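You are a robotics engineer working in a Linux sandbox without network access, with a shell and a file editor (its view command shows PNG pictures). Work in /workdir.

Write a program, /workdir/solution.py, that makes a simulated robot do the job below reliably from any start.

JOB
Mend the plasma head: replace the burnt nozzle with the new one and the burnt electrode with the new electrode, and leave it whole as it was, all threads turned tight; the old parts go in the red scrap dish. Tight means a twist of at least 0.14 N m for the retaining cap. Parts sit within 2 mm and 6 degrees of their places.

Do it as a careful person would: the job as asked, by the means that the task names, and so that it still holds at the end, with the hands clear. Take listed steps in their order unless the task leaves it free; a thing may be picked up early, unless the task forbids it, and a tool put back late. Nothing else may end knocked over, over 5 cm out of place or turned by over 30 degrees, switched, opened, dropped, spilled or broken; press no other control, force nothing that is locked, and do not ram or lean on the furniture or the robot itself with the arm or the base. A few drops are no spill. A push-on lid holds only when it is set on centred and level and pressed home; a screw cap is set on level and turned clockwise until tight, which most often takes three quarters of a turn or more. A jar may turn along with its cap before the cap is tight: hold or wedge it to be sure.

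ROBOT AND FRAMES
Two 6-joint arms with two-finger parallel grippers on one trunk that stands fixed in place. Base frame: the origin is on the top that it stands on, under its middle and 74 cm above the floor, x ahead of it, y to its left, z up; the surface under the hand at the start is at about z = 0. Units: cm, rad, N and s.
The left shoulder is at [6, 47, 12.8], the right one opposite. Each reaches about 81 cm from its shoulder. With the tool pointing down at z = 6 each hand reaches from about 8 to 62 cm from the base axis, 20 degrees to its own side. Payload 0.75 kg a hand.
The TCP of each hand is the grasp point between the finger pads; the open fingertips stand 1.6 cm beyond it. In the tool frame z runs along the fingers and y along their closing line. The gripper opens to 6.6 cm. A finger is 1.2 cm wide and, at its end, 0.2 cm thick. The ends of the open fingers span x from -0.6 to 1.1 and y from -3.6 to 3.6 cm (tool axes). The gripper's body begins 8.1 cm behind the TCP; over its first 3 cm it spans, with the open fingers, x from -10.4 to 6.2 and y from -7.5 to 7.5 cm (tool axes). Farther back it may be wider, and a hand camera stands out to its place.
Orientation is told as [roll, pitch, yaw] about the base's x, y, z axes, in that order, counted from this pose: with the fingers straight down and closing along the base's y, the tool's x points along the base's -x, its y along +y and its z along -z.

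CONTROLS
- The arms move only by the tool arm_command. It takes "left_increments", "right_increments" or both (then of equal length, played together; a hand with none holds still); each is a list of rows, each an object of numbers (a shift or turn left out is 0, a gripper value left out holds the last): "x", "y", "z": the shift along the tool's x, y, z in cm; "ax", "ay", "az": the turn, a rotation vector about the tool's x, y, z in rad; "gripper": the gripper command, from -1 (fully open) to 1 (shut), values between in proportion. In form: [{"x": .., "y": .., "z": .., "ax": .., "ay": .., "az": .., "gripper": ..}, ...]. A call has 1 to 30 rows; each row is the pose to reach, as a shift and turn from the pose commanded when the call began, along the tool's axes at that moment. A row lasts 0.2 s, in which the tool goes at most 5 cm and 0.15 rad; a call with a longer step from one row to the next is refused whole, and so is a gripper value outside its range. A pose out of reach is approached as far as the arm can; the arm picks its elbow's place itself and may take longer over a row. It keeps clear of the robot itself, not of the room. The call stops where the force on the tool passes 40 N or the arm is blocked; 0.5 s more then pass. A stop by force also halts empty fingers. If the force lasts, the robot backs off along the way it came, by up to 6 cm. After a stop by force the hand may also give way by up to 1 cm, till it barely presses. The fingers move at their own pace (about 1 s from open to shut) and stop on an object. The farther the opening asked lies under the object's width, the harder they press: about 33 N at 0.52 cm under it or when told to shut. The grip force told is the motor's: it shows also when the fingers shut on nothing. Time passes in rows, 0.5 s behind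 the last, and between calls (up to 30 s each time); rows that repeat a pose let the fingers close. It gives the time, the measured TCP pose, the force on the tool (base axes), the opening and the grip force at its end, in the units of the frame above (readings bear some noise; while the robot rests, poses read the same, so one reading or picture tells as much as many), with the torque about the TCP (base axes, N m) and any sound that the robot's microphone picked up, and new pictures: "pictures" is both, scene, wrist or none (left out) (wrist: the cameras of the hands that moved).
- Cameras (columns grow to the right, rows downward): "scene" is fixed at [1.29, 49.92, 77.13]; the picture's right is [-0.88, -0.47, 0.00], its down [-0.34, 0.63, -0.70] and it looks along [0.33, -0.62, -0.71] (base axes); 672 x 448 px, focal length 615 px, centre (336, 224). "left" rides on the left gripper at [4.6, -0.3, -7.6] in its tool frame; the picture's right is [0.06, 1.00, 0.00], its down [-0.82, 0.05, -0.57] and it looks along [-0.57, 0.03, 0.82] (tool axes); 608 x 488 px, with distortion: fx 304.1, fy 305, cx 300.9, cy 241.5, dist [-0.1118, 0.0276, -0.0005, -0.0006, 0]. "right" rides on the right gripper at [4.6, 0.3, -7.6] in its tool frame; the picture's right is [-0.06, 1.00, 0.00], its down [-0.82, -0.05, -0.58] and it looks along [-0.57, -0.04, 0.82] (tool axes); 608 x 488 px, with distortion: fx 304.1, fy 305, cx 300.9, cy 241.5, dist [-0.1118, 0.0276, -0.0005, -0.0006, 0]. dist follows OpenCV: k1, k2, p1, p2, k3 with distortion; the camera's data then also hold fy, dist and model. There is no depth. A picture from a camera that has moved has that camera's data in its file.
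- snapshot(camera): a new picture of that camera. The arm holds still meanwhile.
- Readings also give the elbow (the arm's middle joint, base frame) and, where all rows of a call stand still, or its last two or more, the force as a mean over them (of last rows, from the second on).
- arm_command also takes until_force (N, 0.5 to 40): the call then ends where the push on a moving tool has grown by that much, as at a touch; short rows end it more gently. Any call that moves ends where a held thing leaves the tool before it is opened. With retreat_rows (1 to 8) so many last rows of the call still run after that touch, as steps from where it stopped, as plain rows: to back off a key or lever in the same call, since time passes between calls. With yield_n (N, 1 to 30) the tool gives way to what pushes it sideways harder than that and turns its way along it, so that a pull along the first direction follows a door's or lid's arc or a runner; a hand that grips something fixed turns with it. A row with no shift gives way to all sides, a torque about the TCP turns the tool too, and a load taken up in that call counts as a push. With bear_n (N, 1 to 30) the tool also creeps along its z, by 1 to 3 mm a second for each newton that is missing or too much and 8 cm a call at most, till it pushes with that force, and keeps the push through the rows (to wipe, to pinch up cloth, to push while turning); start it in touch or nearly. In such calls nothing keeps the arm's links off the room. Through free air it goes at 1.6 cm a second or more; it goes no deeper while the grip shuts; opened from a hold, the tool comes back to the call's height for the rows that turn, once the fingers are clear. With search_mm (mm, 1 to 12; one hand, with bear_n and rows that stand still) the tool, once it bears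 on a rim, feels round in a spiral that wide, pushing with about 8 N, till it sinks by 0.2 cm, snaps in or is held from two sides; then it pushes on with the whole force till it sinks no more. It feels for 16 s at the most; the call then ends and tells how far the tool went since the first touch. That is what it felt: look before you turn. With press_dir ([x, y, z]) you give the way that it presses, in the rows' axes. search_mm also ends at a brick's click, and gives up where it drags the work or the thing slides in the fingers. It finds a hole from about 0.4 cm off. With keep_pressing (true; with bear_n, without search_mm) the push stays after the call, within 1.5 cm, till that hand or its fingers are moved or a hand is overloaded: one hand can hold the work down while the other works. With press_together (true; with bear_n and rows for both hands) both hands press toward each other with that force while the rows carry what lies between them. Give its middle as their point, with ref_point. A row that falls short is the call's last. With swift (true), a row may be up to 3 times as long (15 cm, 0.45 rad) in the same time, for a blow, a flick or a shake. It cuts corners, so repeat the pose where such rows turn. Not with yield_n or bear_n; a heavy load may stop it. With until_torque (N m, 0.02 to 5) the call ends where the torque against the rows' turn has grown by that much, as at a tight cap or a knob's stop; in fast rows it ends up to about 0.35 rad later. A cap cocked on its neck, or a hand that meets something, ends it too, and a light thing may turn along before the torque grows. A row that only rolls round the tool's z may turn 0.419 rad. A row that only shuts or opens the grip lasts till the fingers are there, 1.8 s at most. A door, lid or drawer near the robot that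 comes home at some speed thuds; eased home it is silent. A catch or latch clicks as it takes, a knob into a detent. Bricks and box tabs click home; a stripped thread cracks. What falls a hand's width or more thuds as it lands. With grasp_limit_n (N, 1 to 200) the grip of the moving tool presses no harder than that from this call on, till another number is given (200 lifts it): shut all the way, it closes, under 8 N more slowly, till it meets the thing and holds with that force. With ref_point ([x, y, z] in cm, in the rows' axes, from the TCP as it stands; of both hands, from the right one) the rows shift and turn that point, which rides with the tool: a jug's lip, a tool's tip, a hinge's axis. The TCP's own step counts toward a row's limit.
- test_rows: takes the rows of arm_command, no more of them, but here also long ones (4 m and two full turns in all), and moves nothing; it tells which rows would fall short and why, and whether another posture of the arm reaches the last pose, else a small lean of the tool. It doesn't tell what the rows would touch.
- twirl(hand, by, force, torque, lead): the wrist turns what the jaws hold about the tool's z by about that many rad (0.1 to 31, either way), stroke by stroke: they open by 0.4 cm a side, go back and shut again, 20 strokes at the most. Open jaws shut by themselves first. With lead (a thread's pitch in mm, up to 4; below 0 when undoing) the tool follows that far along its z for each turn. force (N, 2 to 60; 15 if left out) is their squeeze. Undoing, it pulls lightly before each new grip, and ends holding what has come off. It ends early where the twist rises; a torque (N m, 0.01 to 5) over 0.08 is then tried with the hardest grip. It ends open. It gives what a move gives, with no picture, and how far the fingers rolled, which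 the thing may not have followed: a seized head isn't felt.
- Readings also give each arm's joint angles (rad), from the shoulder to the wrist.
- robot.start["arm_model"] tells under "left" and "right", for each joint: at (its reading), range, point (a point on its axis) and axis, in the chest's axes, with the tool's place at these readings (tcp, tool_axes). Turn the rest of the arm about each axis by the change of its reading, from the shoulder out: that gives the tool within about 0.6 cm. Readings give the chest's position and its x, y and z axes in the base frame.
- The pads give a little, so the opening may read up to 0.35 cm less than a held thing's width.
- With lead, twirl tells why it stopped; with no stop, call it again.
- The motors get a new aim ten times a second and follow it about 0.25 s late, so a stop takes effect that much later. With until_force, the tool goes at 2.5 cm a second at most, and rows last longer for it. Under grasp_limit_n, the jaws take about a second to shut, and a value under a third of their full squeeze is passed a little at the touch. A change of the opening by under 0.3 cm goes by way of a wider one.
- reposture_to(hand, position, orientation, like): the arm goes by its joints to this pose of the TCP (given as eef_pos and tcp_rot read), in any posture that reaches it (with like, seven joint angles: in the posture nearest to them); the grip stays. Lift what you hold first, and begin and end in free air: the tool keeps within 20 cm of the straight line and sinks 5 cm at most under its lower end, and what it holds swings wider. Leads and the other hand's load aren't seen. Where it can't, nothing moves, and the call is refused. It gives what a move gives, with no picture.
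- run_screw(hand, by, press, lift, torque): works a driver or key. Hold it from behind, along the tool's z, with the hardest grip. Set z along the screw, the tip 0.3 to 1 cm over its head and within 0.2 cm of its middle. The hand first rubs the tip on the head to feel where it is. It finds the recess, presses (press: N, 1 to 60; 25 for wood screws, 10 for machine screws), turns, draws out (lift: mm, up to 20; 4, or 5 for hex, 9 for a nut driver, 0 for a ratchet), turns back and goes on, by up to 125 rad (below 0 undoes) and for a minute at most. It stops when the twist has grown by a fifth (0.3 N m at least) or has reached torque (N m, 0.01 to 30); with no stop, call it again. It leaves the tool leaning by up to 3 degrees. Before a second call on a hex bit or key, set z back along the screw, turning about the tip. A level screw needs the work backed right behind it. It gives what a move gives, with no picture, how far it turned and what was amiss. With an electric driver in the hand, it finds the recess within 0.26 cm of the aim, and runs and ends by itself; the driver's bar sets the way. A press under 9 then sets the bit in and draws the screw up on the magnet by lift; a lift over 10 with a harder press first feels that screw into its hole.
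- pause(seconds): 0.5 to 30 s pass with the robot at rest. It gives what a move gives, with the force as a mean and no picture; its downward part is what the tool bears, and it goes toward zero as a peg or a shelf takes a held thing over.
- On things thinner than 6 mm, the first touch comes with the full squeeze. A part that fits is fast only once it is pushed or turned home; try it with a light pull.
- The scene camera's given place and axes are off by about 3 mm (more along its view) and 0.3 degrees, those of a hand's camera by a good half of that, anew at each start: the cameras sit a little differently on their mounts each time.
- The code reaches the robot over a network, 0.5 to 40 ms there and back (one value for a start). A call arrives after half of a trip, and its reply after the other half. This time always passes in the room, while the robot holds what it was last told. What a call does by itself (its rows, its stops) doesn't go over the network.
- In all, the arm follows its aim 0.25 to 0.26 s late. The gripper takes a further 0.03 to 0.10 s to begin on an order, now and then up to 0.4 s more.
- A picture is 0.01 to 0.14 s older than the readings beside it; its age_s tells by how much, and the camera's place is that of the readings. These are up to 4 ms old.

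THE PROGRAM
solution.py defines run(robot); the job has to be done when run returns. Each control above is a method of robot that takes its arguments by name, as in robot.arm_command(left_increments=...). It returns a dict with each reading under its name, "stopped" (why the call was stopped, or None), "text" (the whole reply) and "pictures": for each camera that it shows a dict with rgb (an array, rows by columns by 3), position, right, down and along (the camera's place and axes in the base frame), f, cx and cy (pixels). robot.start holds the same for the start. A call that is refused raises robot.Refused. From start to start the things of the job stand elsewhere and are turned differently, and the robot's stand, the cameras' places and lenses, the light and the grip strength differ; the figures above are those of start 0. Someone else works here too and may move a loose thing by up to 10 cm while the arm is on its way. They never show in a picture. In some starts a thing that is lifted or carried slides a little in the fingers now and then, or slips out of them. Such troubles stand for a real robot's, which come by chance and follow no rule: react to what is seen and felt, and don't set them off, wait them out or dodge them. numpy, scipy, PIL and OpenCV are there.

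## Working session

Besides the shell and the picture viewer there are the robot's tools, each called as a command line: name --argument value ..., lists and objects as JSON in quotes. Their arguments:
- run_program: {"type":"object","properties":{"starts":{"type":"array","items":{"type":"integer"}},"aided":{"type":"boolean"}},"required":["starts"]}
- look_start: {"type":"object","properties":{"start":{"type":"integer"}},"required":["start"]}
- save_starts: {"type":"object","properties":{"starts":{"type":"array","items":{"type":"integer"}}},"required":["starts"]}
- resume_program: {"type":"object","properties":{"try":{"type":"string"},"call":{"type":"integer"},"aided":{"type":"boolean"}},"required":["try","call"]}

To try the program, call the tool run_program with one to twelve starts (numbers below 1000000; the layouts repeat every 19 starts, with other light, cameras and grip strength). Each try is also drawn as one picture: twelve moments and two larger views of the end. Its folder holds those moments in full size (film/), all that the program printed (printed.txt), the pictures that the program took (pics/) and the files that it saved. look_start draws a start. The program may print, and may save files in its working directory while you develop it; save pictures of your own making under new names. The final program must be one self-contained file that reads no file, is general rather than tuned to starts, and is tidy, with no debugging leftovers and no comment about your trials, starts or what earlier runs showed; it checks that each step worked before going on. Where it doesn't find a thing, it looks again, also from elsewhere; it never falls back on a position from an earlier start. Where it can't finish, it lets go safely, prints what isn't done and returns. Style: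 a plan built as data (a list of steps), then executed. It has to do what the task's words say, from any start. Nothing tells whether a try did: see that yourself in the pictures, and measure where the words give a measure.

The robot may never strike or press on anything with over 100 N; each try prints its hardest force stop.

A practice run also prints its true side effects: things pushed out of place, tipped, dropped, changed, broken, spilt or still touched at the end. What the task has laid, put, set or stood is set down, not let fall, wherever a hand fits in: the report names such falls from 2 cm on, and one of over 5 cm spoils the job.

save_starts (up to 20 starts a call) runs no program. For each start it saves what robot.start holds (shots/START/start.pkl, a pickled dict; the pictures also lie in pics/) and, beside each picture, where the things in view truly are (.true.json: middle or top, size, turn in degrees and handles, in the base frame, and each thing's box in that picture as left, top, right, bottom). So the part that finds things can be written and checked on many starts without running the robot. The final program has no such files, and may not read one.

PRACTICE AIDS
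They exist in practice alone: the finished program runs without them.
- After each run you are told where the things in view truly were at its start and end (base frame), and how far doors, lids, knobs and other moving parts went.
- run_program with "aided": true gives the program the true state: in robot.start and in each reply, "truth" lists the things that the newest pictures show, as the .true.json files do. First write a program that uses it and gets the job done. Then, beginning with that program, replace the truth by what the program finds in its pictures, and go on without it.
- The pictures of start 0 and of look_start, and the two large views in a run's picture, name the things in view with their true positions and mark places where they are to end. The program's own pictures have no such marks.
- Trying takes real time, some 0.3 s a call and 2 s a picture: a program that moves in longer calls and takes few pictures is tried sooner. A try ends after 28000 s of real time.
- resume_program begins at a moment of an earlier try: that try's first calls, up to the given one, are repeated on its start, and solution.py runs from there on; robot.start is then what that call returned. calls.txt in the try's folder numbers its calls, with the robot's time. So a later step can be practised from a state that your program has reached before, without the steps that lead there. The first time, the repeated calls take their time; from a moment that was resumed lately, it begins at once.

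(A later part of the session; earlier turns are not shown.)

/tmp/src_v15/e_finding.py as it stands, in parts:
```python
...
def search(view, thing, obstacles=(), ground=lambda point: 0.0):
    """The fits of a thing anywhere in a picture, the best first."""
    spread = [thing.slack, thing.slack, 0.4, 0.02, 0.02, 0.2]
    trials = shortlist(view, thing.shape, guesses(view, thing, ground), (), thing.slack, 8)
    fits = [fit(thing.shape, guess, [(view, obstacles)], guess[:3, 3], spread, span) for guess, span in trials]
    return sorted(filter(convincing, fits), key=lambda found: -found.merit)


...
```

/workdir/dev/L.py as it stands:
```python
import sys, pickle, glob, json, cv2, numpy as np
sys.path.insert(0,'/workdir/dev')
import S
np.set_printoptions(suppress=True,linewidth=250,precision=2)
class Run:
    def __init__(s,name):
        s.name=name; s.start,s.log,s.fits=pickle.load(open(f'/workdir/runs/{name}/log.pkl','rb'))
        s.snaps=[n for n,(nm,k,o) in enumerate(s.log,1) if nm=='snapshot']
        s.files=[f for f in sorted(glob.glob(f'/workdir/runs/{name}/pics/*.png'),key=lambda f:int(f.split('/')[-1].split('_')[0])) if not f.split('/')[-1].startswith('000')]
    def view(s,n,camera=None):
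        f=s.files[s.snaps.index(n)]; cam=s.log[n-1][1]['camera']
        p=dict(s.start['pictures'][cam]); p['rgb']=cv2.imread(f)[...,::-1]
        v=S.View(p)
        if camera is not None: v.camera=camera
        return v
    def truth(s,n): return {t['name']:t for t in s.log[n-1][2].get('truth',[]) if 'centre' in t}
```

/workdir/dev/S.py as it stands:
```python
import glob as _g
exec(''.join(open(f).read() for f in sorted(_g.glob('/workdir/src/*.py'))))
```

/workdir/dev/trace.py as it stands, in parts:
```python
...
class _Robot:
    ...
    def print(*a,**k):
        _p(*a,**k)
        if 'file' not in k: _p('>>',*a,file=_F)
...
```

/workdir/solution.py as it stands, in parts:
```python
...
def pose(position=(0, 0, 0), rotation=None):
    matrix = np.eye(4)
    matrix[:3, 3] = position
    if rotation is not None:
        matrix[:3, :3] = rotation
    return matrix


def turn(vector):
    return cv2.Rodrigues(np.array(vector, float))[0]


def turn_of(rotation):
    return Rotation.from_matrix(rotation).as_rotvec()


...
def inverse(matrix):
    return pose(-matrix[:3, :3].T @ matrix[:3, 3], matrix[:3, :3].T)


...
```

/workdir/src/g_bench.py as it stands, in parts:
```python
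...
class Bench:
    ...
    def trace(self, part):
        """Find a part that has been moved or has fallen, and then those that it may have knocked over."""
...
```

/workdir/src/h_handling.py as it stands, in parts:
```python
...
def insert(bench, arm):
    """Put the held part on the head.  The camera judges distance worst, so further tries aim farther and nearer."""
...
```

```bash
cd /workdir && grep -v "fit \|mounted" runs/017_start31/trace.txt | sed -n '91,175p' | sed 's/<unscrew_cap//; s/<carry_out//' | cut -c1-170 | grep -v "settle\|release"; echo; grep -v "fit \|mounted" runs/017_start26/trace.txt | sed -n '50,85p' | cut -c1-190
```

```text
 91 t164 l n5 shut<shut_on<take_hold<undo [37.93 -0.99 13.9 ] F [-3.7, 5.4, -2.0] Tz -0.01 w 4.82
 92 t169 l n20 orbit<swing_to<undo [34.95 -2.72 13.59] F [-23.9, 18.0, -6.3] Tz -0.09 w 1.68
 94 t173 l n10 orbit<swing_to<leave [34.99  0.14 13.26] F [9.8, -17.3, 3.4] Tz 0.04 w 6.62
 95 t174 l n4 move<leave [34.97  0.19 17.22] F [-9.2, 15.1, -6.4] Tz 0.04 w 6.62
 96 snapshot left ph[37.8,-2.7,5.6]/0 rc[37.8,-2.7,12.7]/0 bn[37.8,-2.7,13.9]/0
 97 snapshot left 
>> Trying to unscrew the cap: the plasma head is not where it was.
 99 t178 l n4 move<withdraw<recover [35.02  0.09 21.08] F [-10.6, 17.2, -8.2] Tz 0.04 w 6.62
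100 t182 l n17 move<travel<go_home<make_way [32.16 45.08 26.31] F [8.6, -1.1, 4.4] Tz 0.01 w 6.62
101 snapshot scene 
== unscrew the cap
102 t189 r n16 move<travel<stand_off<look_at_head [35.82 -5.48 23.11] F [-8.6, -13.1, -7.4] Tz 0.01 w 6.59
103 snapshot right 
104 t191 r n4 move<travel<approach<__init__ [38.21 -2.98 19.19] F [0.9, -0.3, 3.1] Tz -0.05 w 6.59
105 snapshot right 
107 snapshot right 
109 t196 r n7 spin<swing_to<take_hold<undo [38.24 -3.05 13.33] F [6.6, 10.0, 1.2] Tz 0.0 w 6.59
110 snapshot right 
115 t201 r n5 shut<shut_on<take_hold<undo [38.19 -3.04 13.1 ] F [5.4, 8.4, 0.5] Tz -0.04 w 4.83
116 t204 r n18 spin<swing_to<undo [40.78 -5.37 13.65] F [-6.8, -12.4, -4.0] Tz 0.03 w 0.0 stopped in row 15 (right hand): the held thing left the tool; the commanded pose
118 t208 r n9 spin<swing_to<take_hold<undo [40.34 -4.93 14.32] F [-0.5, 0.8, -2.6] Tz 0.03 w 6.63
119 snapshot right ph[40.0,-1.9,5.6]/0 rc[40.0,-1.9,12.6]/0 bn[40.0,-1.9,13.9]/0
120 snapshot right 
>> Trying to unscrew the cap: the plasma head is not where it was.
122 t212 r n4 move<withdraw<recover [39.6  -4.58 20.  ] F [-0.3, -0.7, -4.8] Tz 0.06 w 6.63
124 t220 r n30 move<travel<go_home<make_way [ 32.63 -41.41  25.48] F [8.1, 2.9, 3.7] Tz 0.02 w 6.63
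125 t221 r n4 move<travel<go_home<make_way [ 31.98 -44.83  25.91] F [9.2, 2.6, 3.0] Tz 0.0 w 6.63
126 snapshot scene 
== unscrew the cap
127 t228 r n17 move<travel<approach<__init__ [40.53 -1.03 19.53] F [1.5, 1.6, 4.6] Tz -0.03 w 6.63
128 snapshot right 
130 snapshot right 
132 t235 r n7 spin<swing_to<take_hold<undo [40.45 -2.18 12.31] F [3.7, 5.4, 0.9] Tz 0.0 w 6.63
133 snapshot right 
138 t240 r n5 shut<shut_on<take_hold<undo [40.43 -2.51 11.91] F [3.5, 4.0, 0.0] Tz 0.04 w 4.76
139 t244 r n18 spin<swing_to<undo [39.93 -2.21 12.42] F [-11.7, -12.5, -6.2] Tz -0.07 w 4.8
141 t248 r n13 spin<swing_to<take_hold<undo [39.97 -2.27 12.87] F [-3.1, -4.3, -2.3] Tz -0.02 w 6.58
142 snapshot right ph[39.8,-2.1,5.6]/0 rc[39.8,-2.1,12.7]/0 bn[39.8,-2.0,13.9]/0
147 t253 r n5 shut<shut_on<take_hold<undo [40.15 -2.21 12.11] F [11.0, 15.3, 6.6] Tz -0.05 w 4.84
148 t258 r n18 spin<swing_to<undo [40.92 -2.11 12.86] F [2.5, -1.0, -5.7] Tz -0.21 w 3.84
150 t262 r n13 spin<swing_to<take_hold<undo [39.85 -1.5  12.86] F [2.4, 11.8, 5.9] Tz -0.01 w 6.59
151 snapshot right ph[38.6,-1.4,5.6]/0 rc[38.6,-1.4,12.6]/0 bn[38.6,-1.5,13.9]/0
152 snapshot right 
156 t268 r n5 shut<shut_on<take_hold<undo [38.96 -1.67 12.94] F [3.3, 5.1, 0.4] Tz 0.07 w 4.78
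157 t272 r n18 spin<swing_to<undo [38.93 -1.67 13.03] F [-5.1, -8.9, 0.4] Tz 0.0 w 4.78
159 t276 r n13 spin<swing_to<take_hold<undo [38.87 -1.7  12.91] F [-4.8, -7.1, -3.7] Tz -0.05 w 6.57
160 snapshot right rc[38.5,-1.5,12.7]/0
165 t281 r n5 shut<shut_on<take_hold<undo [38.9  -1.99 12.82] F [5.7, 6.7, 0.4] Tz 0.01 w 4.8
166 t285 r n18 spin<swing_to<undo [39.06 -1.89 13.45] F [-5.6, -9.4, -4.7] Tz 0.02 w 4.81
168 t289 r n13 spin<swing_to<take_hold<undo [38.98 -1.86 13.66] F [8.2, 11.4, 4.5] Tz -0.03 w 6.6
169 snapshot right rc[38.6,-1.4,12.7]/0 bn[38.6,-1.5,14.0]/1
171 t292 r n5 shut<shut_on<take_hold<undo [38.91 -1.83 13.24] F [1.7, 2.0, 1.2] Tz 0.0 w 4.8
172 t297 r n18 spin<swing_to<undo [39.46 -1.66 13.26] F [16.0, 20.7, 5.7] Tz -0.29 w 4.19

== set the cap aside
 49 t84 l n16 move<travel<go_home<make_way [31.93 45.04 25.94] F [8.7, -1.9, 2.9] Tz 0.01 w 6.61
 50 snapshot scene 
 51 t88 l n15 move<travel<approach<pick_up [35.83  7.56 19.73] F [10.4, -13.6, 4.8] Tz 0.02 w 6.61
 52 snapshot left 
 53 t90 l n3 move<settle<close_in<pick_up [35.75  7.5  17.22] F [9.9, -15.4, 4.1] Tz 0.0 w 6.61
 54 snapshot left 
 55 t91 l n4 move<settle<close_in<pick_up [35.72  7.61 13.48] F [1.8, -2.5, 4.4] Tz -0.02 w 6.61
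 56 t92 l n1 move<settle<close_in<pick_up [35.74  7.62 13.54] F [-8.4, 11.0, -3.5] Tz -0.06 w 6.61
 57 t93 l n1 move<settle<close_in<pick_up [35.88  7.38 13.56] F [0.5, -1.1, 2.7] Tz 0.03 w 6.61
 58 t93 l n1 move<settle<close_in<pick_up [35.79  7.76 13.52] F [9.6, -13.6, 2.2] Tz 0.02 w 6.61
 59 snapshot left 
 60 t94 l n1 move<settle<close_in<pick_up [35.89  7.7  13.02] F [-6.1, 10.0, -2.6] Tz 0.0 w 6.61
 61 t95 l n1 move<settle<close_in<pick_up [35.89  7.65 12.99] F [-2.9, 5.8, 0.1] Tz -0.03 w 6.61
 62 t96 l n1 move<settle<close_in<pick_up [35.83  7.6  13.01] F [-9.3, 11.9, -4.1] Tz -0.03 w 6.61
 63 t98 l n5 shut<shut_on<grasp<pick_up [35.83  7.61 13.  ] F [7.8, -12.2, 6.3] Tz 0.02 w 4.77
 64 t99 l n5 move<lift<pick_up<set_aside [35.78  7.68 14.12] F [-0.1, 0.2, -6.9] Tz 0.0 w 4.77
 65 t101 l n11 move<lift<pick_up<set_aside [35.78  7.62 17.27] F [4.8, -7.5, 5.2] Tz 0.02 w 1.26 stopped in row 8 (left hand): the held thing left the tool; the commanded pose is now the mea
>> Trying to set the cap aside: the retaining cap has slipped out of the fingers.
 66 t102 l n3 release<withdraw<recover<carry_out [35.76  7.66 17.45] F [9.7, -13.8, 2.6] Tz 0.01 w 3.32
 67 t104 l n4 move<withdraw<recover<carry_out [35.68  7.76 22.06] F [-9.3, 12.5, -7.1] Tz 0.0 w 3.32
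 69 t106 l n4 move<travel<stand_off<look_at_head [33.06 11.06 22.97] F [7.4, -10.5, 5.3] Tz 0.0 w 6.59
 70 snapshot left 
   seated retaining cap True [-0.   -0.02 10.49] tilt 0.3 find_again<recover
 71 t108 l n4 move<travel<approach<__init__ [35.75  7.59 21.07] F [3.9, -6.1, 4.6] Tz -0.01 w 6.59
 72 snapshot left 
 73 t110 l n6 move<settle<__init__<turn_cap_back [35.78  7.86 15.65] F [1.3, -2.5, 4.8] Tz -0.01 w 6.59
 74 snapshot left 
 75 t112 l n3 move<settle<__init__<turn_cap_back [35.75  7.76 13.07] F [2.0, -2.7, 4.1] Tz -0.01 w 6.59
 76 t113 l n7 spin<swing_to<take_hold<undo [35.76  7.79 12.81] F [3.3, -3.6, 3.9] Tz 0.01 w 6.59
 77 snapshot left 
 78 t114 l n1 move<settle<take_hold<undo [35.55  7.87 13.05] F [9.5, -11.9, 3.2] Tz 0.0 w 6.59
 79 t116 l n5 shut<shut_on<take_hold<undo [35.59  7.88 12.97] F [1.3, -1.5, 0.1] Tz -0.05 w 4.83
 80 t120 l n18 spin<swing_to<undo<turn_cap_back [32.86  5.37 14.05] F [-5.2, 0.4, -1.2] Tz -0.01 w 0.48 stopped in row 18 (left hand): the held thing left the tool; the commanded pose is now
 81 t121 l n3 release<undo<turn_cap_back<carry_out [33.42  5.67 14.15] F [-0.9, 0.7, -6.3] Tz -0.03 w 6.59
 82 t123 l n6 spin<swing_to<leave<turn_cap_back [34.07  6.38 15.07] F [2.8, 2.0, 2.0] Tz 0.14 w 6.59
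```

```bash
cd /workdir && ls runs/017_start31 runs/017_start31/film | head -40; python3 - <<'E'
import sys; sys.path.insert(0,'/workdir/dev')
from L import *
for name,ns in (('017_start31',(84,91,92,116,139,148,157,166,172)),('017_start26',(44,64,65,80))):
    r=Run(name)
    for n in ns:
        nm,k,o=r.log[n-1]; h='left' if 'left_increments' in k else 'right'
        print(name,n,o['clock'],o[h+'_eef_pos'],o[h+'_tcp_rot'],'F',o[h+'_wrist_force'],'T',o[h+'_ft_torque'],o[h+'_gripper_width'],o[h+'_finger_force'],o[h+'_joint angles'],[l for l in o['text'].split('\n') if not l.startswith(('clock','left','right','chest'))])
E
grep -v "fit \|mounted" runs/017_start31/trace.txt | sed -n '176,215p' | sed 's/<unscrew_cap//; s/<carry_out//' | cut -c1-170 | grep -v "settle\|release"
```

```text
runs/017_start31:
calls.txt
film
film.png
log.pkl
pics
printed.txt
solution.py
trace.txt

runs/017_start31/film:
00_0s.png
01_33s.png
02_61s.png
03_99s.png
04_127s.png
05_182s.png
06_220s.png
07_292s.png
08_351s.png
09_483s.png
10_568s.png
11_626s.png
017_start31 84 154.5 [37.69, -1.14, 13.45] [-0.03, -0.164, 0.037] F [-10.3, 18.7, 0.7] T [-0.22, -0.06, -0.07] 4.84 18.3 [1.033, 0.803, 0.0, 0.642, -0.129, 1.592, 1.058] []
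017_start31 91 164.2 [37.93, -0.99, 13.9] [0.021, -0.164, -1.958] F [-3.7, 5.4, -2.0] T [-0.04, 0.01, -0.01] 4.82 19.1 [0.939, 0.813, 0.0, 0.609, 0.127, 1.616, -1.005] []
017_start31 92 169.0 [34.95, -2.72, 13.59] [-0.03, -0.128, -0.009] F [-23.9, 18.0, -6.3] T [-0.25, -0.22, -0.09] 1.68 17.1 [1.077, 0.827, 0.0, 0.586, -0.098, 1.641, 1.054] []
017_start31 116 204.4 [40.78, -5.37, 13.65] [-0.021, 0.084, 1.896] F [-6.8, -12.4, -4.0] T [0.14, -0.21, 0.03] 0.0 2.7 [0.906, 0.757, 0.0, 0.71, -0.084, 1.702, -1.002] ['stopped in row 15 (right hand): the held thing left the tool; the commanded pose is now the measured one']
017_start31 139 243.8 [39.93, -2.21, 12.42] [0.061, -0.023, -2.779] F [-11.7, -12.5, -6.2] T [0.13, -0.17, -0.07] 4.8 19.7 [0.935, 0.983, 0.0, 0.325, -0.042, 1.887, -2.581] []
017_start31 148 257.7 [40.92, -2.11, 12.86] [0.046, 0.018, -2.793] F [2.5, -1.0, -5.7] T [0.29, -0.3, -0.21] 3.84 18.2 [0.927, 0.983, 0.0, 0.307, -0.051, 1.862, -2.578] []
017_start31 157 272.1 [38.93, -1.67, 13.03] [0.056, 0.003, -2.759] F [-5.1, -8.9, 0.4] T [0.21, -0.16, 0.0] 4.78 18.5 [0.96, 0.904, 0.0, 0.456, -0.051, 1.81, -2.576] []
017_start31 166 285.1 [39.06, -1.89, 13.45] [0.052, 0.01, -2.76] F [-5.6, -9.4, -4.7] T [0.27, -0.14, 0.02] 4.81 18.3 [0.956, 0.881, 0.0, 0.485, -0.052, 1.794, -2.58] []
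017_start31 172 296.6 [39.46, -1.66, 13.26] [0.049, 0.026, -2.773] F [16.0, 20.7, 5.7] T [-0.44, 0.1, -0.29] 4.19 16.4 [0.955, 0.892, 0.0, 0.473, -0.056, 1.782, -2.567] []
017_start26 44 75.4 [35.64, 7.81, 12.97] [-0.037, -0.026, 1.615] F [2.0, -3.6, -0.1] T [0.0, 0.02, 0.0] 4.84 18.4 [0.941, 0.489, 0.0, 1.201, -0.044, 1.454, 2.559] []
017_start26 64 99.0 [35.78, 7.68, 14.12] [0.044, 0.023, -0.974] F [-0.1, 0.2, -6.9] T [-0.22, -0.08, 0.0] 4.77 18.5 [0.941, 0.51, 0.0, 1.129, -0.045, 1.525, -0.031] []
017_start26 65 101.1 [35.78, 7.62, 17.27] [0.042, 0.012, -0.979] F [4.8, -7.5, 5.2] T [0.21, 0.09, 0.02] 1.26 0.0 [0.941, 0.499, 0.0, 1.04, -0.042, 1.614, -0.042] ['stopped in row 8 (left hand): the held thing left the tool; the commanded pose is now the measured one']
017_start26 80 120.1 [32.86, 5.37, 14.05] [-0.031, 0.021, 1.053] F [-5.2, 0.4, -1.2] T [-0.14, -0.01, -0.01] 0.48 0.0 [0.997, 0.471, 0.0, 1.194, 0.005, 1.438, 2.047] ['stopped in row 18 (left hand): the held thing left the tool; the commanded pose is now the measured one']
174 t300 r n7 spin<swing_to<leave [39.3  -1.56 13.87] F [-5.2, -6.2, -1.5] Tz 0.04 w 6.62
175 t301 r n5 move<leave [39.15 -1.65 17.81] F [14.5, 19.5, 6.7] Tz 0.01 w 6.62
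176 snapshot right ph[37.6,-1.8,5.6]/0 rc[37.6,-1.8,12.7]/0 bn[37.6,-1.9,13.9]/0
177 snapshot right 
   seated retaining cap True [ 0.02  0.06 10.5 ] tilt 0.3 leave
== set the cap aside
178 t307 r n18 move<travel<go_home<make_way [ 32.04 -44.9   25.98] F [9.2, 0.9, 3.3] Tz -0.02 w 6.62
179 snapshot scene 
180 t315 r n17 move<travel<approach<pick_up [38.   -2.15 19.37] F [11.0, 15.4, 4.4] Tz 0.01 w 6.62
181 snapshot right 
184 snapshot right 
187 snapshot right 
189 t322 r n5 shut<shut_on<grasp<pick_up [37.89 -2.23 12.86] F [-6.9, -9.2, -4.4] Tz 0.0 w 4.83
190 t324 r n5 move<lift<pick_up<set_aside [37.79 -2.6  13.2 ] F [-5.8, -11.0, -22.2] Tz 0.01 w 4.76
191 t324 r n1 move<lift<pick_up<set_aside [37.78 -2.6  13.2 ] F [0.7, -0.4, 11.7] Tz 0.04 w 4.78
>> Trying to set the cap aside: the retaining cap does not come free.
194 t328 r n4 move<withdraw<recover [37.78 -2.57 16.97] F [-0.3, 0.5, -5.8] Tz -0.01 w 6.57
195 t329 r n2 move<travel<approach<__init__ [37.99 -1.92 19.24] F [-10.5, -15.0, -6.2] Tz -0.03 w 6.57
196 snapshot right ph[37.6,-2.1,5.6]/0 rc[37.6,-2.1,12.7]/0 bn[37.6,-2.1,13.9]/0
198 snapshot right 
200 t335 r n7 spin<swing_to<take_hold<undo [37.96 -2.19 13.1 ] F [-2.6, -4.8, -6.6] Tz 0.02 w 6.57
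201 snapshot right 
204 t338 r n5 shut<shut_on<take_hold<undo [38.04 -2.45 13.2 ] F [10.7, 15.8, 10.5] Tz -0.03 w 4.85
205 t342 r n18 spin<swing_to<undo<turn_cap_back [37.94 -2.41 13.54] F [0.4, 0.2, 0.7] Tz 0.02 w 4.85
207 t345 r n7 spin<swing_to<leave<turn_cap_back [37.92 -2.43 13.43] F [3.9, 6.4, 2.4] Tz -0.01 w 6.6
208 t347 r n5 move<leave<turn_cap_back [37.84 -2.63 17.56] F [-0.7, -1.5, -5.9] Tz 0.03 w 6.6
209 snapshot right 
```

View /workdir/runs/017_start31/film.png

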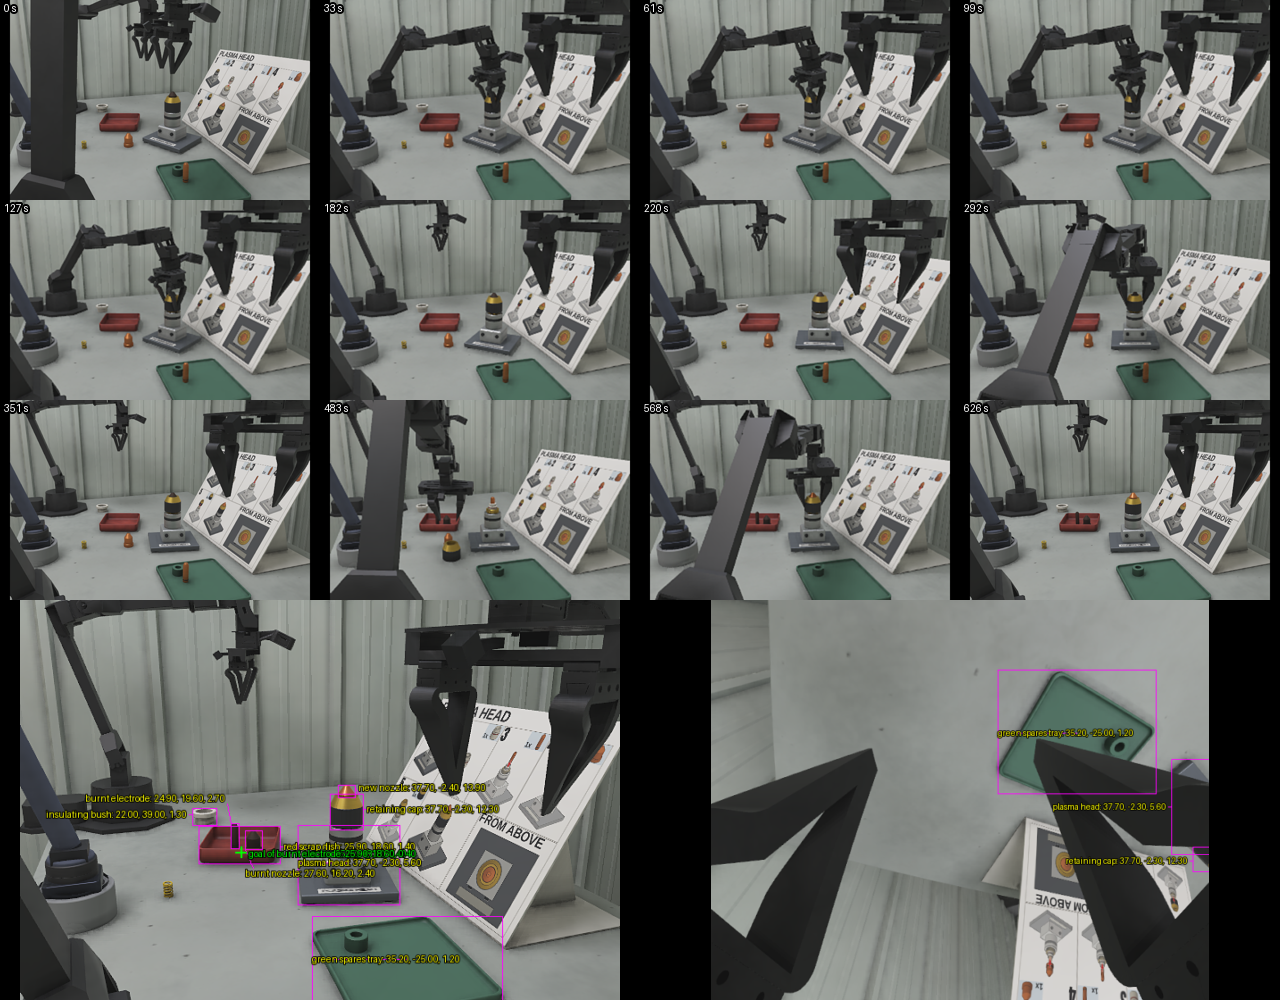

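```bash
cd /workdir && cat > dev/mkreplay.py <<'E'
# writes a solution.py that replays one logged call in pieces:  mkreplay.py RUN CALL ROWS_PER_PIECE [options dict]
import sys; sys.path.insert(0,'/workdir/dev')
from L import *
r=Run(sys.argv[1]); n=int(sys.argv[2]); per=int(sys.argv[3]); opt=sys.argv[4] if len(sys.argv)>4 else '{}'
k=r.log[n-1][1]; h='left' if 'left_increments' in k else 'right'
P=[np.eye(4)]+[S.pose([w['x'],w['y'],w['z']],S.turn([w['ax'],w['ay'],w['az']])) for w in k[h+'_increments']]
calls=[]
for a in range(0,len(P)-1,per):
    rows=[]
    for p in P[a+1:a+1+per]:
        s=S.inverse(P[a])@p; rows.append(dict(zip(('x','y','z','ax','ay','az'),np.r_[s[:3,3],S.turn_of(s[:3,:3])].round(5).tolist())))
    calls.append(rows)
open('/workdir/solution.py','w').write(f'''
CALLS={calls!r}
def run(robot):
    h={h!r}
    for rows in CALLS:
        o=robot.arm_command(**{{h+'_increments':rows}},pictures='wrist',**{opt})
        T={{t['name']:t for t in o.get('truth',[]) if 'centre' in t}}
        print(o[h+'_eef_pos'],o[h+'_tcp_rot'],'F',o[h+'_wrist_force'],'T',o[h+'_ft_torque'],o[h+'_gripper_width'],*[(n[:3],T[n]['centre'],T[n]['tilt'],T[n].get('yaw')) for n in ('retaining cap','plasma head') if n in T],o['stopped'] or '')
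        if o['stopped']: break
''')
E
python3 dev/mkreplay.py 017_start31 92 2; sed -n 88,94p runs/017_start31/calls.txt | cut -c1-150
```

```text
88 161.2 s arm_command
89 162.0 s arm_command
90 162.7 s arm_command
91 164.2 s arm_command
92 169.0 s arm_command
93 170.1 s arm_command
94 172.7 s arm_command
```

resume_program --try "017_start31" --call 91 --aided true

```text
start 31: the program ran to its end; ended at 178 s after 10 calls; force stops 0; side effects: ts cap is still touched; picture: runs/018_start31/film.png
truly, at the start (base frame, cm): plasma head middle [38.1, -0.9, 5.6], turned -58.0 degrees; new electrode middle [32.2, -24.0, 2.8], turned -173.0 degrees; new nozzle middle [24.7, 0.5, 2.0], turned 24.0 degrees; retaining cap middle [38.1, -0.9, 12.3], turned -58.0 degrees; burnt nozzle middle [38.1, -0.9, 13.9], turned -58.0 degrees; red scrap dish top [25.9, 18.6, 0.4], turned -110.0 degrees; red scrap dish middle [25.9, 18.6, 1.4], turned -110.0 degrees; green spares tray middle [35.2, -25.0, 1.2], turned -94.0 degrees; head leaflet middle [58.3, -4.8, 13.3], turned -90.0 degrees; die spring middle [12.0, 3.0, 1.1], turned -85.0 degrees; insulating bush middle [22.0, 39.0, 1.3], turned -94.0 degrees
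truly, at the end (base frame, cm): plasma head middle [37.8, -2.7, 5.6], turned -43.0 degrees; new electrode middle [32.2, -24.0, 2.8], turned -173.0 degrees; new nozzle middle [24.7, 0.5, 2.0], turned 24.0 degrees; retaining cap middle [37.8, -2.7, 12.7], turned 1.0 degrees; burnt nozzle middle [37.7, -2.8, 13.9], turned -43.0 degrees; head leaflet middle [58.3, -4.8, 13.3], turned -90.0 degrees; green spares tray middle [35.2, -25.0, 1.2], turned -94.0 degrees; red scrap dish middle [25.9, 18.6, 1.4], turned -110.0 degrees; die spring middle [12.0, 3.0, 1.1], turned -85.0 degrees
[37.93, -0.96, 13.24] [0.013, -0.162, -1.772] F [15.7, -20.5, 1.4] T [0.2, 0.24, -0.24] 4.82 ('ret', [38.1, -0.9, 12.7], 0, 4.0) ('pla', [38.1, -0.9, 5.6], 0, -58.0) 
[37.96, -0.76, 13.25] [0.012, -0.155, -1.59] F [13.1, -15.7, 2.5] T [0.2, 0.16, -0.53] 4.85 ('ret', [38.1, -0.9, 12.7], 0, 4.0) ('pla', [38.1, -0.9, 5.6], 0, -58.0) 
[37.71, -0.63, 13.28] [0.009, -0.145, -1.395] F [9.9, -12.6, 3.1] T [0.37, 0.32, -0.54] 4.77 ('ret', [38.0, -1.1, 12.7], 0, 6.0) ('pla', [38.0, -1.1, 5.6], 0, -56.0) 
[37.29, -0.89, 13.35] [0.003, -0.152, -1.18] F [6.8, -11.9, 0.8] T [0.31, 0.13, -0.28] 4.63 ('ret', [37.9, -1.6, 12.7], 0, 10.0) ('pla', [37.9, -1.6, 5.6], 0, -52.0) 
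[36.87, -1.16, 13.39] [-0.005, -0.155, -0.993] F [6.4, -14.7, 3.9] T [0.33, 0.44, -0.4] 4.45 ('ret', [37.8, -2.0, 12.7], 0, 13.0) ('pla', [37.8, -2.0, 5.6], 0, -48.0) 
[36.33, -1.44, 13.39] [-0.012, -0.145, -0.785] F [-18.3, 21.6, -5.3] T [0.03, 0.08, -0.13] 4.07 ('ret', [37.8, -2.4, 12.7], 0, 16.0) ('pla', [37.8, -2.4, 5.6], 0, -46.0) 
[35.83, -1.72, 13.41] [-0.024, -0.141, -0.586] F [-14.2, 7.5, 1.9] T [0.02, 0.24, -0.11] 3.63 ('ret', [37.8, -2.6, 12.7], 0, 17.0) ('pla', [37.8, -2.5, 5.6], 0, -44.0) 
[35.27, -2.22, 13.47] [-0.026, -0.134, -0.398] F [-23.3, 20.5, -6.3] T [-0.27, 0.03, -0.07] 2.68 ('ret', [37.9, -2.9, 12.8], 1, 13.0) ('pla', [37.8, -2.8, 5.7], 1, -43.0) 
[34.9, -2.62, 13.54] [-0.028, -0.126, -0.208] F [-19.3, 10.2, -2.2] T [-0.14, 0.25, -0.12] 1.61 ('ret', [38.0, -2.9, 12.8], 1, 11.0) ('pla', [37.9, -2.9, 5.7], 1, -42.0) 
[34.46, -2.92, 13.71] [-0.03, -0.122, -0.014] F [0.4, -2.4, 1.0] T [-0.04, 0.09, -0.02] 0.02 ('ret', [37.8, -2.7, 12.7], 0, 1.0) ('pla', [37.8, -2.7, 5.6], 0, -43.0) stopped in row 2 (left hand): the held thing left the tool; the commanded pose is now the measured one
```

```bash
cd /workdir && cat > dev/strokes.py <<'E'
import sys,os; sys.path.insert(0,'/workdir/dev')
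from L import *
import re
for name in sorted(os.path.basename(p) for pat in sys.argv[1:] for p in glob.glob('/workdir/runs/'+pat+'_*')):
    if not os.path.exists(f'/workdir/runs/{name}/log.pkl'): continue
    r=Run(name); tr=open(f'/workdir/runs/{name}/trace.txt').read()
    ns=[int(x) for x in re.findall(r'^ *(\d+) t\d+ \w n\d+ (?:spin|orbit)<swing_to<undo',tr,re.M)]
    def rel(n,d):
        while 0<n<=len(r.log):
            T=r.truth(n)
            if 'retaining cap' in T and 'plasma head' in T: return T['retaining cap']['yaw']-T['plasma head']['yaw'],T['retaining cap']['centre'][2]
            n+=d
        return 0,0
    out=[]
    for n in ns:
        k,o=r.log[n-1][1:]; h='left' if 'left_increments' in k else 'right'; w=k[h+'_increments'][-1]
        a=np.degrees(np.linalg.norm([w['ax'],w['ay'],w['az']])); a=a if len(k[h+'_increments'])>18 or a>100 and len(k[h+'_increments'])<10 else 360-a
        (y0,z0),(y1,z1)=rel(n,-1),rel(n,1); lost=(a-(y1-y0)+180)%360-180
        out.append('%3.0f/%.1f/%+.0f'%(lost,z1,o[h+'_wrist_force'][2]))
    print(name.ljust(12),' '.join(out[-8:]))
E
python3 dev/strokes.py 012 013 016 017
```

```text
012_start1   -63/12.4/+4 -63/12.5/+1 -63/12.6/+0 -63/12.7/-0 -62/12.8/+0
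012_start10  -63/12.4/-5 -63/12.5/+0 -63/12.6/-1 -63/12.7/+0 -63/12.7/+0
012_start2   -63/12.4/+5 -62/12.5/+1 -63/12.6/+3 -63/12.7/+1 -62/12.8/+0
012_start3   -62/12.4/+3 -62/12.5/-0 -62/12.6/-0 -62/12.7/-3 -62/12.7/+1
012_start4   -63/12.4/-0 -63/12.5/-6 -62/12.6/-1 -62/12.7/+2 -62/12.7/+1
012_start5   -62/12.4/-10 -62/12.5/+8 -62/12.6/+1 -62/12.7/+8 -63/12.8/+0
012_start6   -63/12.4/-0 -62/12.5/-1 -62/12.6/+4 -62/12.7/+0 -63/12.8/+2
012_start7   -63/12.4/-0 -63/12.5/+0 -62/12.6/+0 -62/12.7/+0 -62/12.7/+0
012_start8   -62/12.4/-1 -62/12.5/+8 -63/12.6/-4 -62/12.7/+7 -62/12.8/-3
012_start9   -63/12.4/+7 -62/12.5/+4 -63/12.6/+4 -63/12.7/-0 -63/12.7/-1
013_start1   -63/12.4/+1 -62/12.5/+0 -63/12.6/+3 -62/12.7/+0 -62/12.8/+0
013_start10  -63/12.4/-0 -63/12.5/+0 -63/12.6/+1 -62/12.7/+2 -63/12.9/-0
013_start11  -62/12.4/-2 -63/12.5/+1 -62/12.6/+0 -62/12.7/+9 -63/12.7/-4
013_start13  -63/12.4/+2 -63/12.5/-1 -63/12.6/+4 -62/12.7/+4 -63/12.8/+1
013_start14  -63/12.4/-2 -63/12.5/+1 -62/12.6/+2 -63/12.7/+2 -62/12.8/-1
013_start15  -63/12.4/+4 -62/12.5/+5 -62/12.6/-1 -63/12.7/-0 -63/12.8/-0
013_start16  -63/12.4/+0 -62/12.5/+0 -62/12.6/+1 -63/12.7/+1 -62/12.7/-0
013_start17  -62/12.4/+0 -63/12.5/+0 -62/12.6/-5 -62/12.7/+9 -62/12.9/-1
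013_start18  -63/12.4/+0 -62/12.5/+0 -63/12.6/+3 -62/12.7/+2 -62/12.7/+0
013_start19  -63/12.4/-0 -62/12.5/-1 -62/12.6/+2 -62/12.7/+3 -63/12.7/-0
013_start20  -62/12.4/+8 -62/12.5/+3 -62/12.6/+5 -62/12.7/+0 -62/12.8/+2
013_start4   -63/12.4/+1 -63/12.5/+0 -63/12.6/+3 -62/12.7/+6 -63/12.8/-2
016_start10  -62/12.4/-0 -63/12.5/-0 -62/12.6/+0 -63/12.7/+7 -62/12.8/-0 -63/12.8/+0
016_start13  -63/12.4/+2 -63/12.5/-0 -63/12.6/+2 -63/12.7/+3 -62/12.8/+4
016_start15  -63/12.4/+1 -63/12.5/+2 -62/12.6/+1 -62/12.7/+0 -63/12.7/+1
016_start21  -63/12.4/+5 -63/12.5/+5 -63/12.6/-0 -62/12.7/+0 -62/12.7/+0
016_start22  -63/12.4/+0 -62/12.5/+3 -63/12.6/+0 -63/12.7/+2 -63/12.9/-0
016_start23  -62/12.4/+2 -63/12.5/+1 -63/12.6/+0 -63/12.7/+0 -62/12.7/+1
016_start24  -63/12.4/+1 -62/12.5/-1 -63/12.6/+8 -62/12.7/+8 -62/13.1/-8
016_start25  -63/12.4/+3 -63/12.5/+1 -63/12.6/+0 -63/12.7/+0 -62/12.7/-3
016_start26  -63/12.4/+4 -63/12.5/-0 -62/12.6/+4 -63/12.7/+4 -63/12.7/+3
016_start27  -63/12.4/+0 -62/12.5/+6 -63/12.6/+0 -62/12.7/+0 -62/12.9/-4
016_start28  -62/12.4/+0 -63/12.5/-3 -62/12.6/+4 -63/12.7/+0 -62/12.7/-0
016_start4   -63/12.4/+8 -63/12.5/+0 -62/12.6/-7 -62/12.7/+0 -62/12.7/+6
017_start15  -63/12.4/-0 -63/12.5/+1 -62/12.6/+1 -62/12.7/+3 -62/12.7/-0
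017_start24  -63/12.4/+5 -63/12.5/+8 -62/12.6/+6 -62/12.9/-0 -63/12.8/+0
017_start26  -63/12.4/+4 -63/12.5/-1 -63/12.6/+5 -63/12.7/+0 -63/12.7/-0 -63/12.7/-1
017_start29  -63/12.4/-0 -62/12.5/+1 -62/12.6/+0 -62/12.7/-0 -62/12.9/-0
017_start30  -63/12.4/+0 -63/12.5/+1 -63/12.6/+0 -63/12.8/-3 -62/12.7/+8
017_start31  114/12.9/-6 -62/12.7/-4 -63/13.1/-6 -62/12.9/-6 -62/12.7/+0 -63/13.4/-5 -63/12.8/+6 -63/13.0/+1
017_start32  -62/12.4/-0 -62/12.5/+6 -63/12.6/-0 -62/12.7/+5 -63/12.7/+3
017_start33  -62/12.4/+0 -62/12.5/+2 -62/12.6/+3 -62/12.7/+2 -62/12.7/-0
017_start34  -63/12.4/+2 -63/12.5/+0 -62/12.6/+1 -62/12.7/+0 -62/12.9/+1
017_start35  -63/12.4/+3 -62/12.5/+2 -63/12.6/+5 -62/12.7/+1 -63/12.8/-1
017_start36  -63/12.4/+3 -62/12.5/-1 -63/12.6/-4 -62/12.7/+1 -63/12.7/+1
017_start37  -62/12.4/+3 -63/12.5/+6 -62/12.6/+0 -62/12.7/+5 -62/12.7/-1
```

```bash
cd /workdir && sed -i 's/rel(n,-1),rel(n,1)/rel(n-1,-1),rel(n,1)/' dev/strokes.py && python3 dev/strokes.py 012 013 016 017 | awk '{printf "%s", $1; for(i=(NF>8?2:NF-2);i<=NF;i++) printf " %s",$i; printf (NR%2? "   |  ":"\n")}'
```

```text
012_start1 2/12.6/+0 1/12.7/-0 1/12.8/+0   |  012_start10 0/12.6/-1 0/12.7/+0 0/12.7/+0
012_start2 2/12.6/+3 2/12.7/+1 1/12.8/+0   |  012_start3 1/12.6/-0 -0/12.7/-3 -0/12.7/+1
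012_start4 4/12.6/-1 1/12.7/+2 1/12.7/+1   |  012_start5 1/12.6/+1 1/12.7/+8 0/12.8/+0
012_start6 1/12.6/+4 1/12.7/+0 0/12.8/+2   |  012_start7 4/12.6/+0 1/12.7/+0 1/12.7/+0
012_start8 0/12.6/-4 1/12.7/+7 1/12.8/-3   |  012_start9 2/12.6/+4 1/12.7/-0 0/12.7/-1
013_start1 5/12.6/+3 3/12.7/+0 1/12.8/+0   |  013_start10 0/12.6/+1 0/12.7/+2 0/12.9/-0
013_start11 1/12.6/+0 1/12.7/+9 0/12.7/-4   |  013_start13 -2/12.6/+4 1/12.7/+4 1/12.8/+1
013_start14 2/12.6/+2 2/12.7/+2 -0/12.8/-1   |  013_start15 4/12.6/-1 4/12.7/-0 1/12.8/-0
013_start16 2/12.6/+1 -1/12.7/+1 -0/12.7/-0   |  013_start17 1/12.6/-5 1/12.7/+9 2/12.9/-1
013_start18 1/12.6/+3 -0/12.7/+2 1/12.7/+0   |  013_start19 3/12.6/+2 3/12.7/+3 1/12.7/-0
013_start20 -0/12.6/+5 3/12.7/+0 0/12.8/+2   |  013_start4 5/12.6/+3 5/12.7/+6 0/12.8/-2
016_start10 0/12.7/+7 1/12.8/-0 -0/12.8/+0   |  016_start13 0/12.6/+2 1/12.7/+3 1/12.8/+4
016_start15 1/12.6/+1 -0/12.7/+0 0/12.7/+1   |  016_start21 2/12.6/-0 1/12.7/+0 1/12.7/+0
016_start22 0/12.6/+0 0/12.7/+2 0/12.9/-0   |  016_start23 2/12.6/+0 0/12.7/+0 1/12.7/+1
016_start24 1/12.6/+8 1/12.7/+8 -1/13.1/-8   |  016_start25 1/12.6/+0 1/12.7/+0 1/12.7/-3
016_start26 1/12.6/+4 1/12.7/+4 0/12.7/+3   |  016_start27 1/12.6/+0 -0/12.7/+0 -0/12.9/-4
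016_start28 3/12.6/+4 2/12.7/+0 1/12.7/-0   |  016_start4 2/12.6/-7 1/12.7/+0 1/12.7/+6
017_start15 2/12.6/+1 1/12.7/+3 -0/12.7/-0   |  017_start24 2/12.6/+6 1/12.9/-0 0/12.8/+0
017_start26 1/12.7/+0 1/12.7/-0 -19/12.7/-1   |  017_start29 1/12.6/+0 -0/12.7/-0 -1/12.9/-0
017_start30 2/12.6/+0 1/12.8/-3 1/12.7/+8   |  017_start31 108/12.9/-6 -57/12.7/-4 2/13.1/-6 107/12.9/-6 1/12.7/+0 4/13.4/-5 67/12.8/+6 0/13.0/+1
017_start32 -1/12.6/-0 1/12.7/+5 -1/12.7/+3   |  017_start33 1/12.6/+3 1/12.7/+2 1/12.7/-0
017_start34 0/12.6/+1 1/12.7/+0 -0/12.9/+1   |  017_start35 0/12.6/+5 -0/12.7/+1 0/12.8/-1
017_start36 -1/12.6/-4 1/12.7/+1 0/12.7/+1   |  017_start37 1/12.6/+0 -0/12.7/+5 1/12.7/-1
```

```bash
cd /workdir && cat > /tmp/t.py <<'E'
import sys; sys.path.insert(0,'/workdir/dev')
from L import *
import re
def show(name,a,b):
    r=Run(name); tr=open(f'/workdir/runs/{name}/trace.txt').read(); last=None
    for n in range(a,b):
        nm,k,o=r.log[n-1]; T=r.truth(n)
        if nm!='arm_command' or 'retaining cap' not in T: continue
        h='left' if 'left_increments' in k else 'right'; who=re.search(r'^ *%d t\d+ \w n\d+ (\w+<\w+)'%n,tr,re.M)[1]
        if 'settle' in who and 'settle' in re.search(r'^ *%d (.*)'%(n+1),tr,re.M)[1]: continue
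        if who.startswith(('move','release')) and 'lift' not in who and 'settle' not in who: continue
        c,p=T['retaining cap'],T['plasma head']
        print(n,who.ljust(16),o[h+'_eef_pos'][2],'Fz',o[h+'_wrist_force'][2],'Tz',o[h+'_ft_torque'][2],'w',o[h+'_gripper_width'],'cap',(c['yaw']-p['yaw'])%360,c['centre'][2],c['tilt'],'head',p['yaw'])
show('017_start31',74,93); show('017_start31',114,119); show('017_start31',137,174); show('017_start31',188,208);print(); show('017_start26',62,83)
E
python3 /tmp/t.py
```

```text
74 shut<shut_on     13.22 Fz -7.7 Tz 0.07 w 4.81 cap 190.0 12.6 0 head -58.0
75 orbit<swing_to   13.25 Fz -0.3 Tz -0.07 w 4.82 cap 302.0 12.7 0 head -58.0
77 orbit<swing_to   13.31 Fz -5.2 Tz 0.03 w 6.55 cap 302.0 12.7 0 head -58.0
82 move<settle      13.25 Fz -2.8 Tz 0.0 w 6.55 cap 302.0 12.7 0 head -58.0
83 shut<shut_on     13.39 Fz 9.2 Tz -0.04 w 4.85 cap 303.0 12.7 0 head -58.0
84 orbit<swing_to   13.45 Fz 0.7 Tz -0.07 w 4.84 cap 56.0 12.7 1 head -58.0
86 orbit<swing_to   13.46 Fz -5.6 Tz 0.05 w 6.59 cap 56.0 12.7 0 head -58.0
90 move<settle      13.43 Fz 3.3 Tz -0.02 w 6.59 cap 56.0 12.7 0 head -58.0
91 shut<shut_on     13.9 Fz -2.0 Tz -0.01 w 4.82 cap 56.0 13.4 0 head -58.0
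92 orbit<swing_to   13.59 Fz -6.3 Tz -0.09 w 1.68 cap 62.0 12.9 2 head -43.0
114 move<settle      13.25 Fz 1.6 Tz -0.03 w 6.59 cap 62.0 12.7 0 head -42.0
115 shut<shut_on     13.1 Fz 0.5 Tz -0.04 w 4.83 cap 61.0 12.7 0 head -42.0
116 spin<swing_to    13.65 Fz -4.0 Tz 0.03 w 0.0 cap 56.0 12.7 0 head -23.0
118 spin<swing_to    14.32 Fz -2.6 Tz 0.03 w 6.63 cap 214.0 12.6 0 head -23.0
137 move<settle      12.69 Fz -2.3 Tz 0.0 w 6.63 cap 214.0 12.6 0 head -23.0
138 shut<shut_on     11.91 Fz 0.0 Tz 0.04 w 4.76 cap 209.0 12.6 0 head -23.0
139 spin<swing_to    12.42 Fz -6.2 Tz -0.07 w 4.8 cap 144.0 13.1 1 head -21.0
141 spin<swing_to    12.87 Fz -2.3 Tz -0.02 w 6.58 cap 149.0 12.7 0 head -21.0
146 move<settle      12.36 Fz 2.3 Tz -0.06 w 6.58 cap 149.0 12.7 0 head -21.0
147 shut<shut_on     12.11 Fz 6.6 Tz -0.05 w 4.84 cap 149.0 12.7 0 head -21.0
148 spin<swing_to    12.86 Fz -5.7 Tz -0.21 w 3.84 cap 340.0 12.9 2 head -13.0
150 spin<swing_to    12.86 Fz 5.9 Tz -0.01 w 6.59 cap 121.0 12.6 0 head -19.0
155 move<settle      13.07 Fz -2.9 Tz -0.02 w 6.59 cap 121.0 12.6 0 head -19.0
156 shut<shut_on     12.94 Fz 0.4 Tz 0.07 w 4.78 cap 120.0 12.6 0 head -19.0
157 spin<swing_to    13.03 Fz 0.4 Tz 0.0 w 4.78 cap 57.0 12.7 0 head -19.0
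159 spin<swing_to    12.91 Fz -3.7 Tz -0.05 w 6.57 cap 57.0 12.7 0 head -19.0
164 move<settle      13.0 Fz -3.8 Tz 0.03 w 6.57 cap 57.0 12.7 0 head -19.0
165 shut<shut_on     12.82 Fz 0.4 Tz 0.01 w 4.8 cap 56.0 12.7 0 head -19.0
166 spin<swing_to    13.45 Fz -4.7 Tz 0.02 w 4.81 cap 349.0 13.4 7 head -19.0
168 spin<swing_to    13.66 Fz 4.5 Tz -0.03 w 6.6 cap 349.0 12.7 0 head -19.0
170 move<settle      13.11 Fz -3.5 Tz -0.04 w 6.6 cap 349.0 12.7 0 head -19.0
171 shut<shut_on     13.24 Fz 1.2 Tz 0.0 w 4.8 cap 348.0 12.8 0 head -19.0
172 spin<swing_to    13.26 Fz 5.7 Tz -0.29 w 4.19 cap 218.0 12.8 1 head -11.0
188 move<settle      12.97 Fz 1.1 Tz -0.02 w 6.62 cap 118.0 12.7 0 head -12.0
189 shut<shut_on     12.86 Fz -4.4 Tz 0.0 w 4.83 cap 118.0 12.7 0 head -12.0
190 move<lift        13.2 Fz -22.2 Tz 0.01 w 4.76 cap 122.0 12.7 0 head -13.0
191 move<lift        13.2 Fz 11.7 Tz 0.04 w 4.78 cap 122.0 12.7 0 head -13.0
192 release<lift     13.21 Fz -2.4 Tz 0.02 w 6.57 cap 122.0 12.7 0 head -13.0
197 move<settle      15.52 Fz -5.8 Tz 0.02 w 6.57 cap 122.0 12.7 0 head -13.0
199 move<settle      12.98 Fz 4.5 Tz 0.01 w 6.57 cap 122.0 12.7 0 head -13.0
200 spin<swing_to    13.1 Fz -6.6 Tz 0.02 w 6.57 cap 122.0 12.7 0 head -13.0
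203 move<settle      13.08 Fz -4.2 Tz -0.04 w 6.57 cap 122.0 12.7 0 head -13.0
204 shut<shut_on     13.2 Fz 10.5 Tz -0.03 w 4.85 cap 122.0 12.7 0 head -13.0
205 spin<swing_to    13.54 Fz 0.7 Tz 0.02 w 4.85 cap 59.0 13.0 1 head -13.0
207 spin<swing_to    13.43 Fz 2.4 Tz -0.01 w 6.6 cap 59.0 12.7 0 head -13.0

62 move<settle      13.01 Fz -4.1 Tz -0.03 w 6.61 cap 40.0 12.7 0 head -146.0
63 shut<shut_on     13.0 Fz 6.3 Tz 0.02 w 4.77 cap 39.0 12.7 0 head -146.0
64 move<lift        14.12 Fz -6.9 Tz 0.0 w 4.77 cap 39.0 13.8 0 head -146.0
65 move<lift        17.27 Fz 5.2 Tz 0.02 w 1.26 cap 38.0 12.7 0 head -146.0
73 move<settle      15.65 Fz 4.8 Tz -0.01 w 6.59 cap 38.0 12.7 0 head -146.0
75 move<settle      13.07 Fz 4.1 Tz -0.01 w 6.59 cap 38.0 12.7 0 head -146.0
76 spin<swing_to    12.81 Fz 3.9 Tz 0.01 w 6.59 cap 38.0 12.7 0 head -146.0
78 move<settle      13.05 Fz 3.2 Tz 0.0 w 6.59 cap 38.0 12.7 0 head -146.0
79 shut<shut_on     12.97 Fz 0.1 Tz -0.05 w 4.83 cap 38.0 12.7 0 head -146.0
80 spin<swing_to    14.05 Fz -1.2 Tz -0.01 w 0.48 cap 354.0 12.7 0 head -133.0
82 spin<swing_to    15.07 Fz 2.0 Tz 0.14 w 6.59 cap 343.0 13.1 13 head -134.0
```

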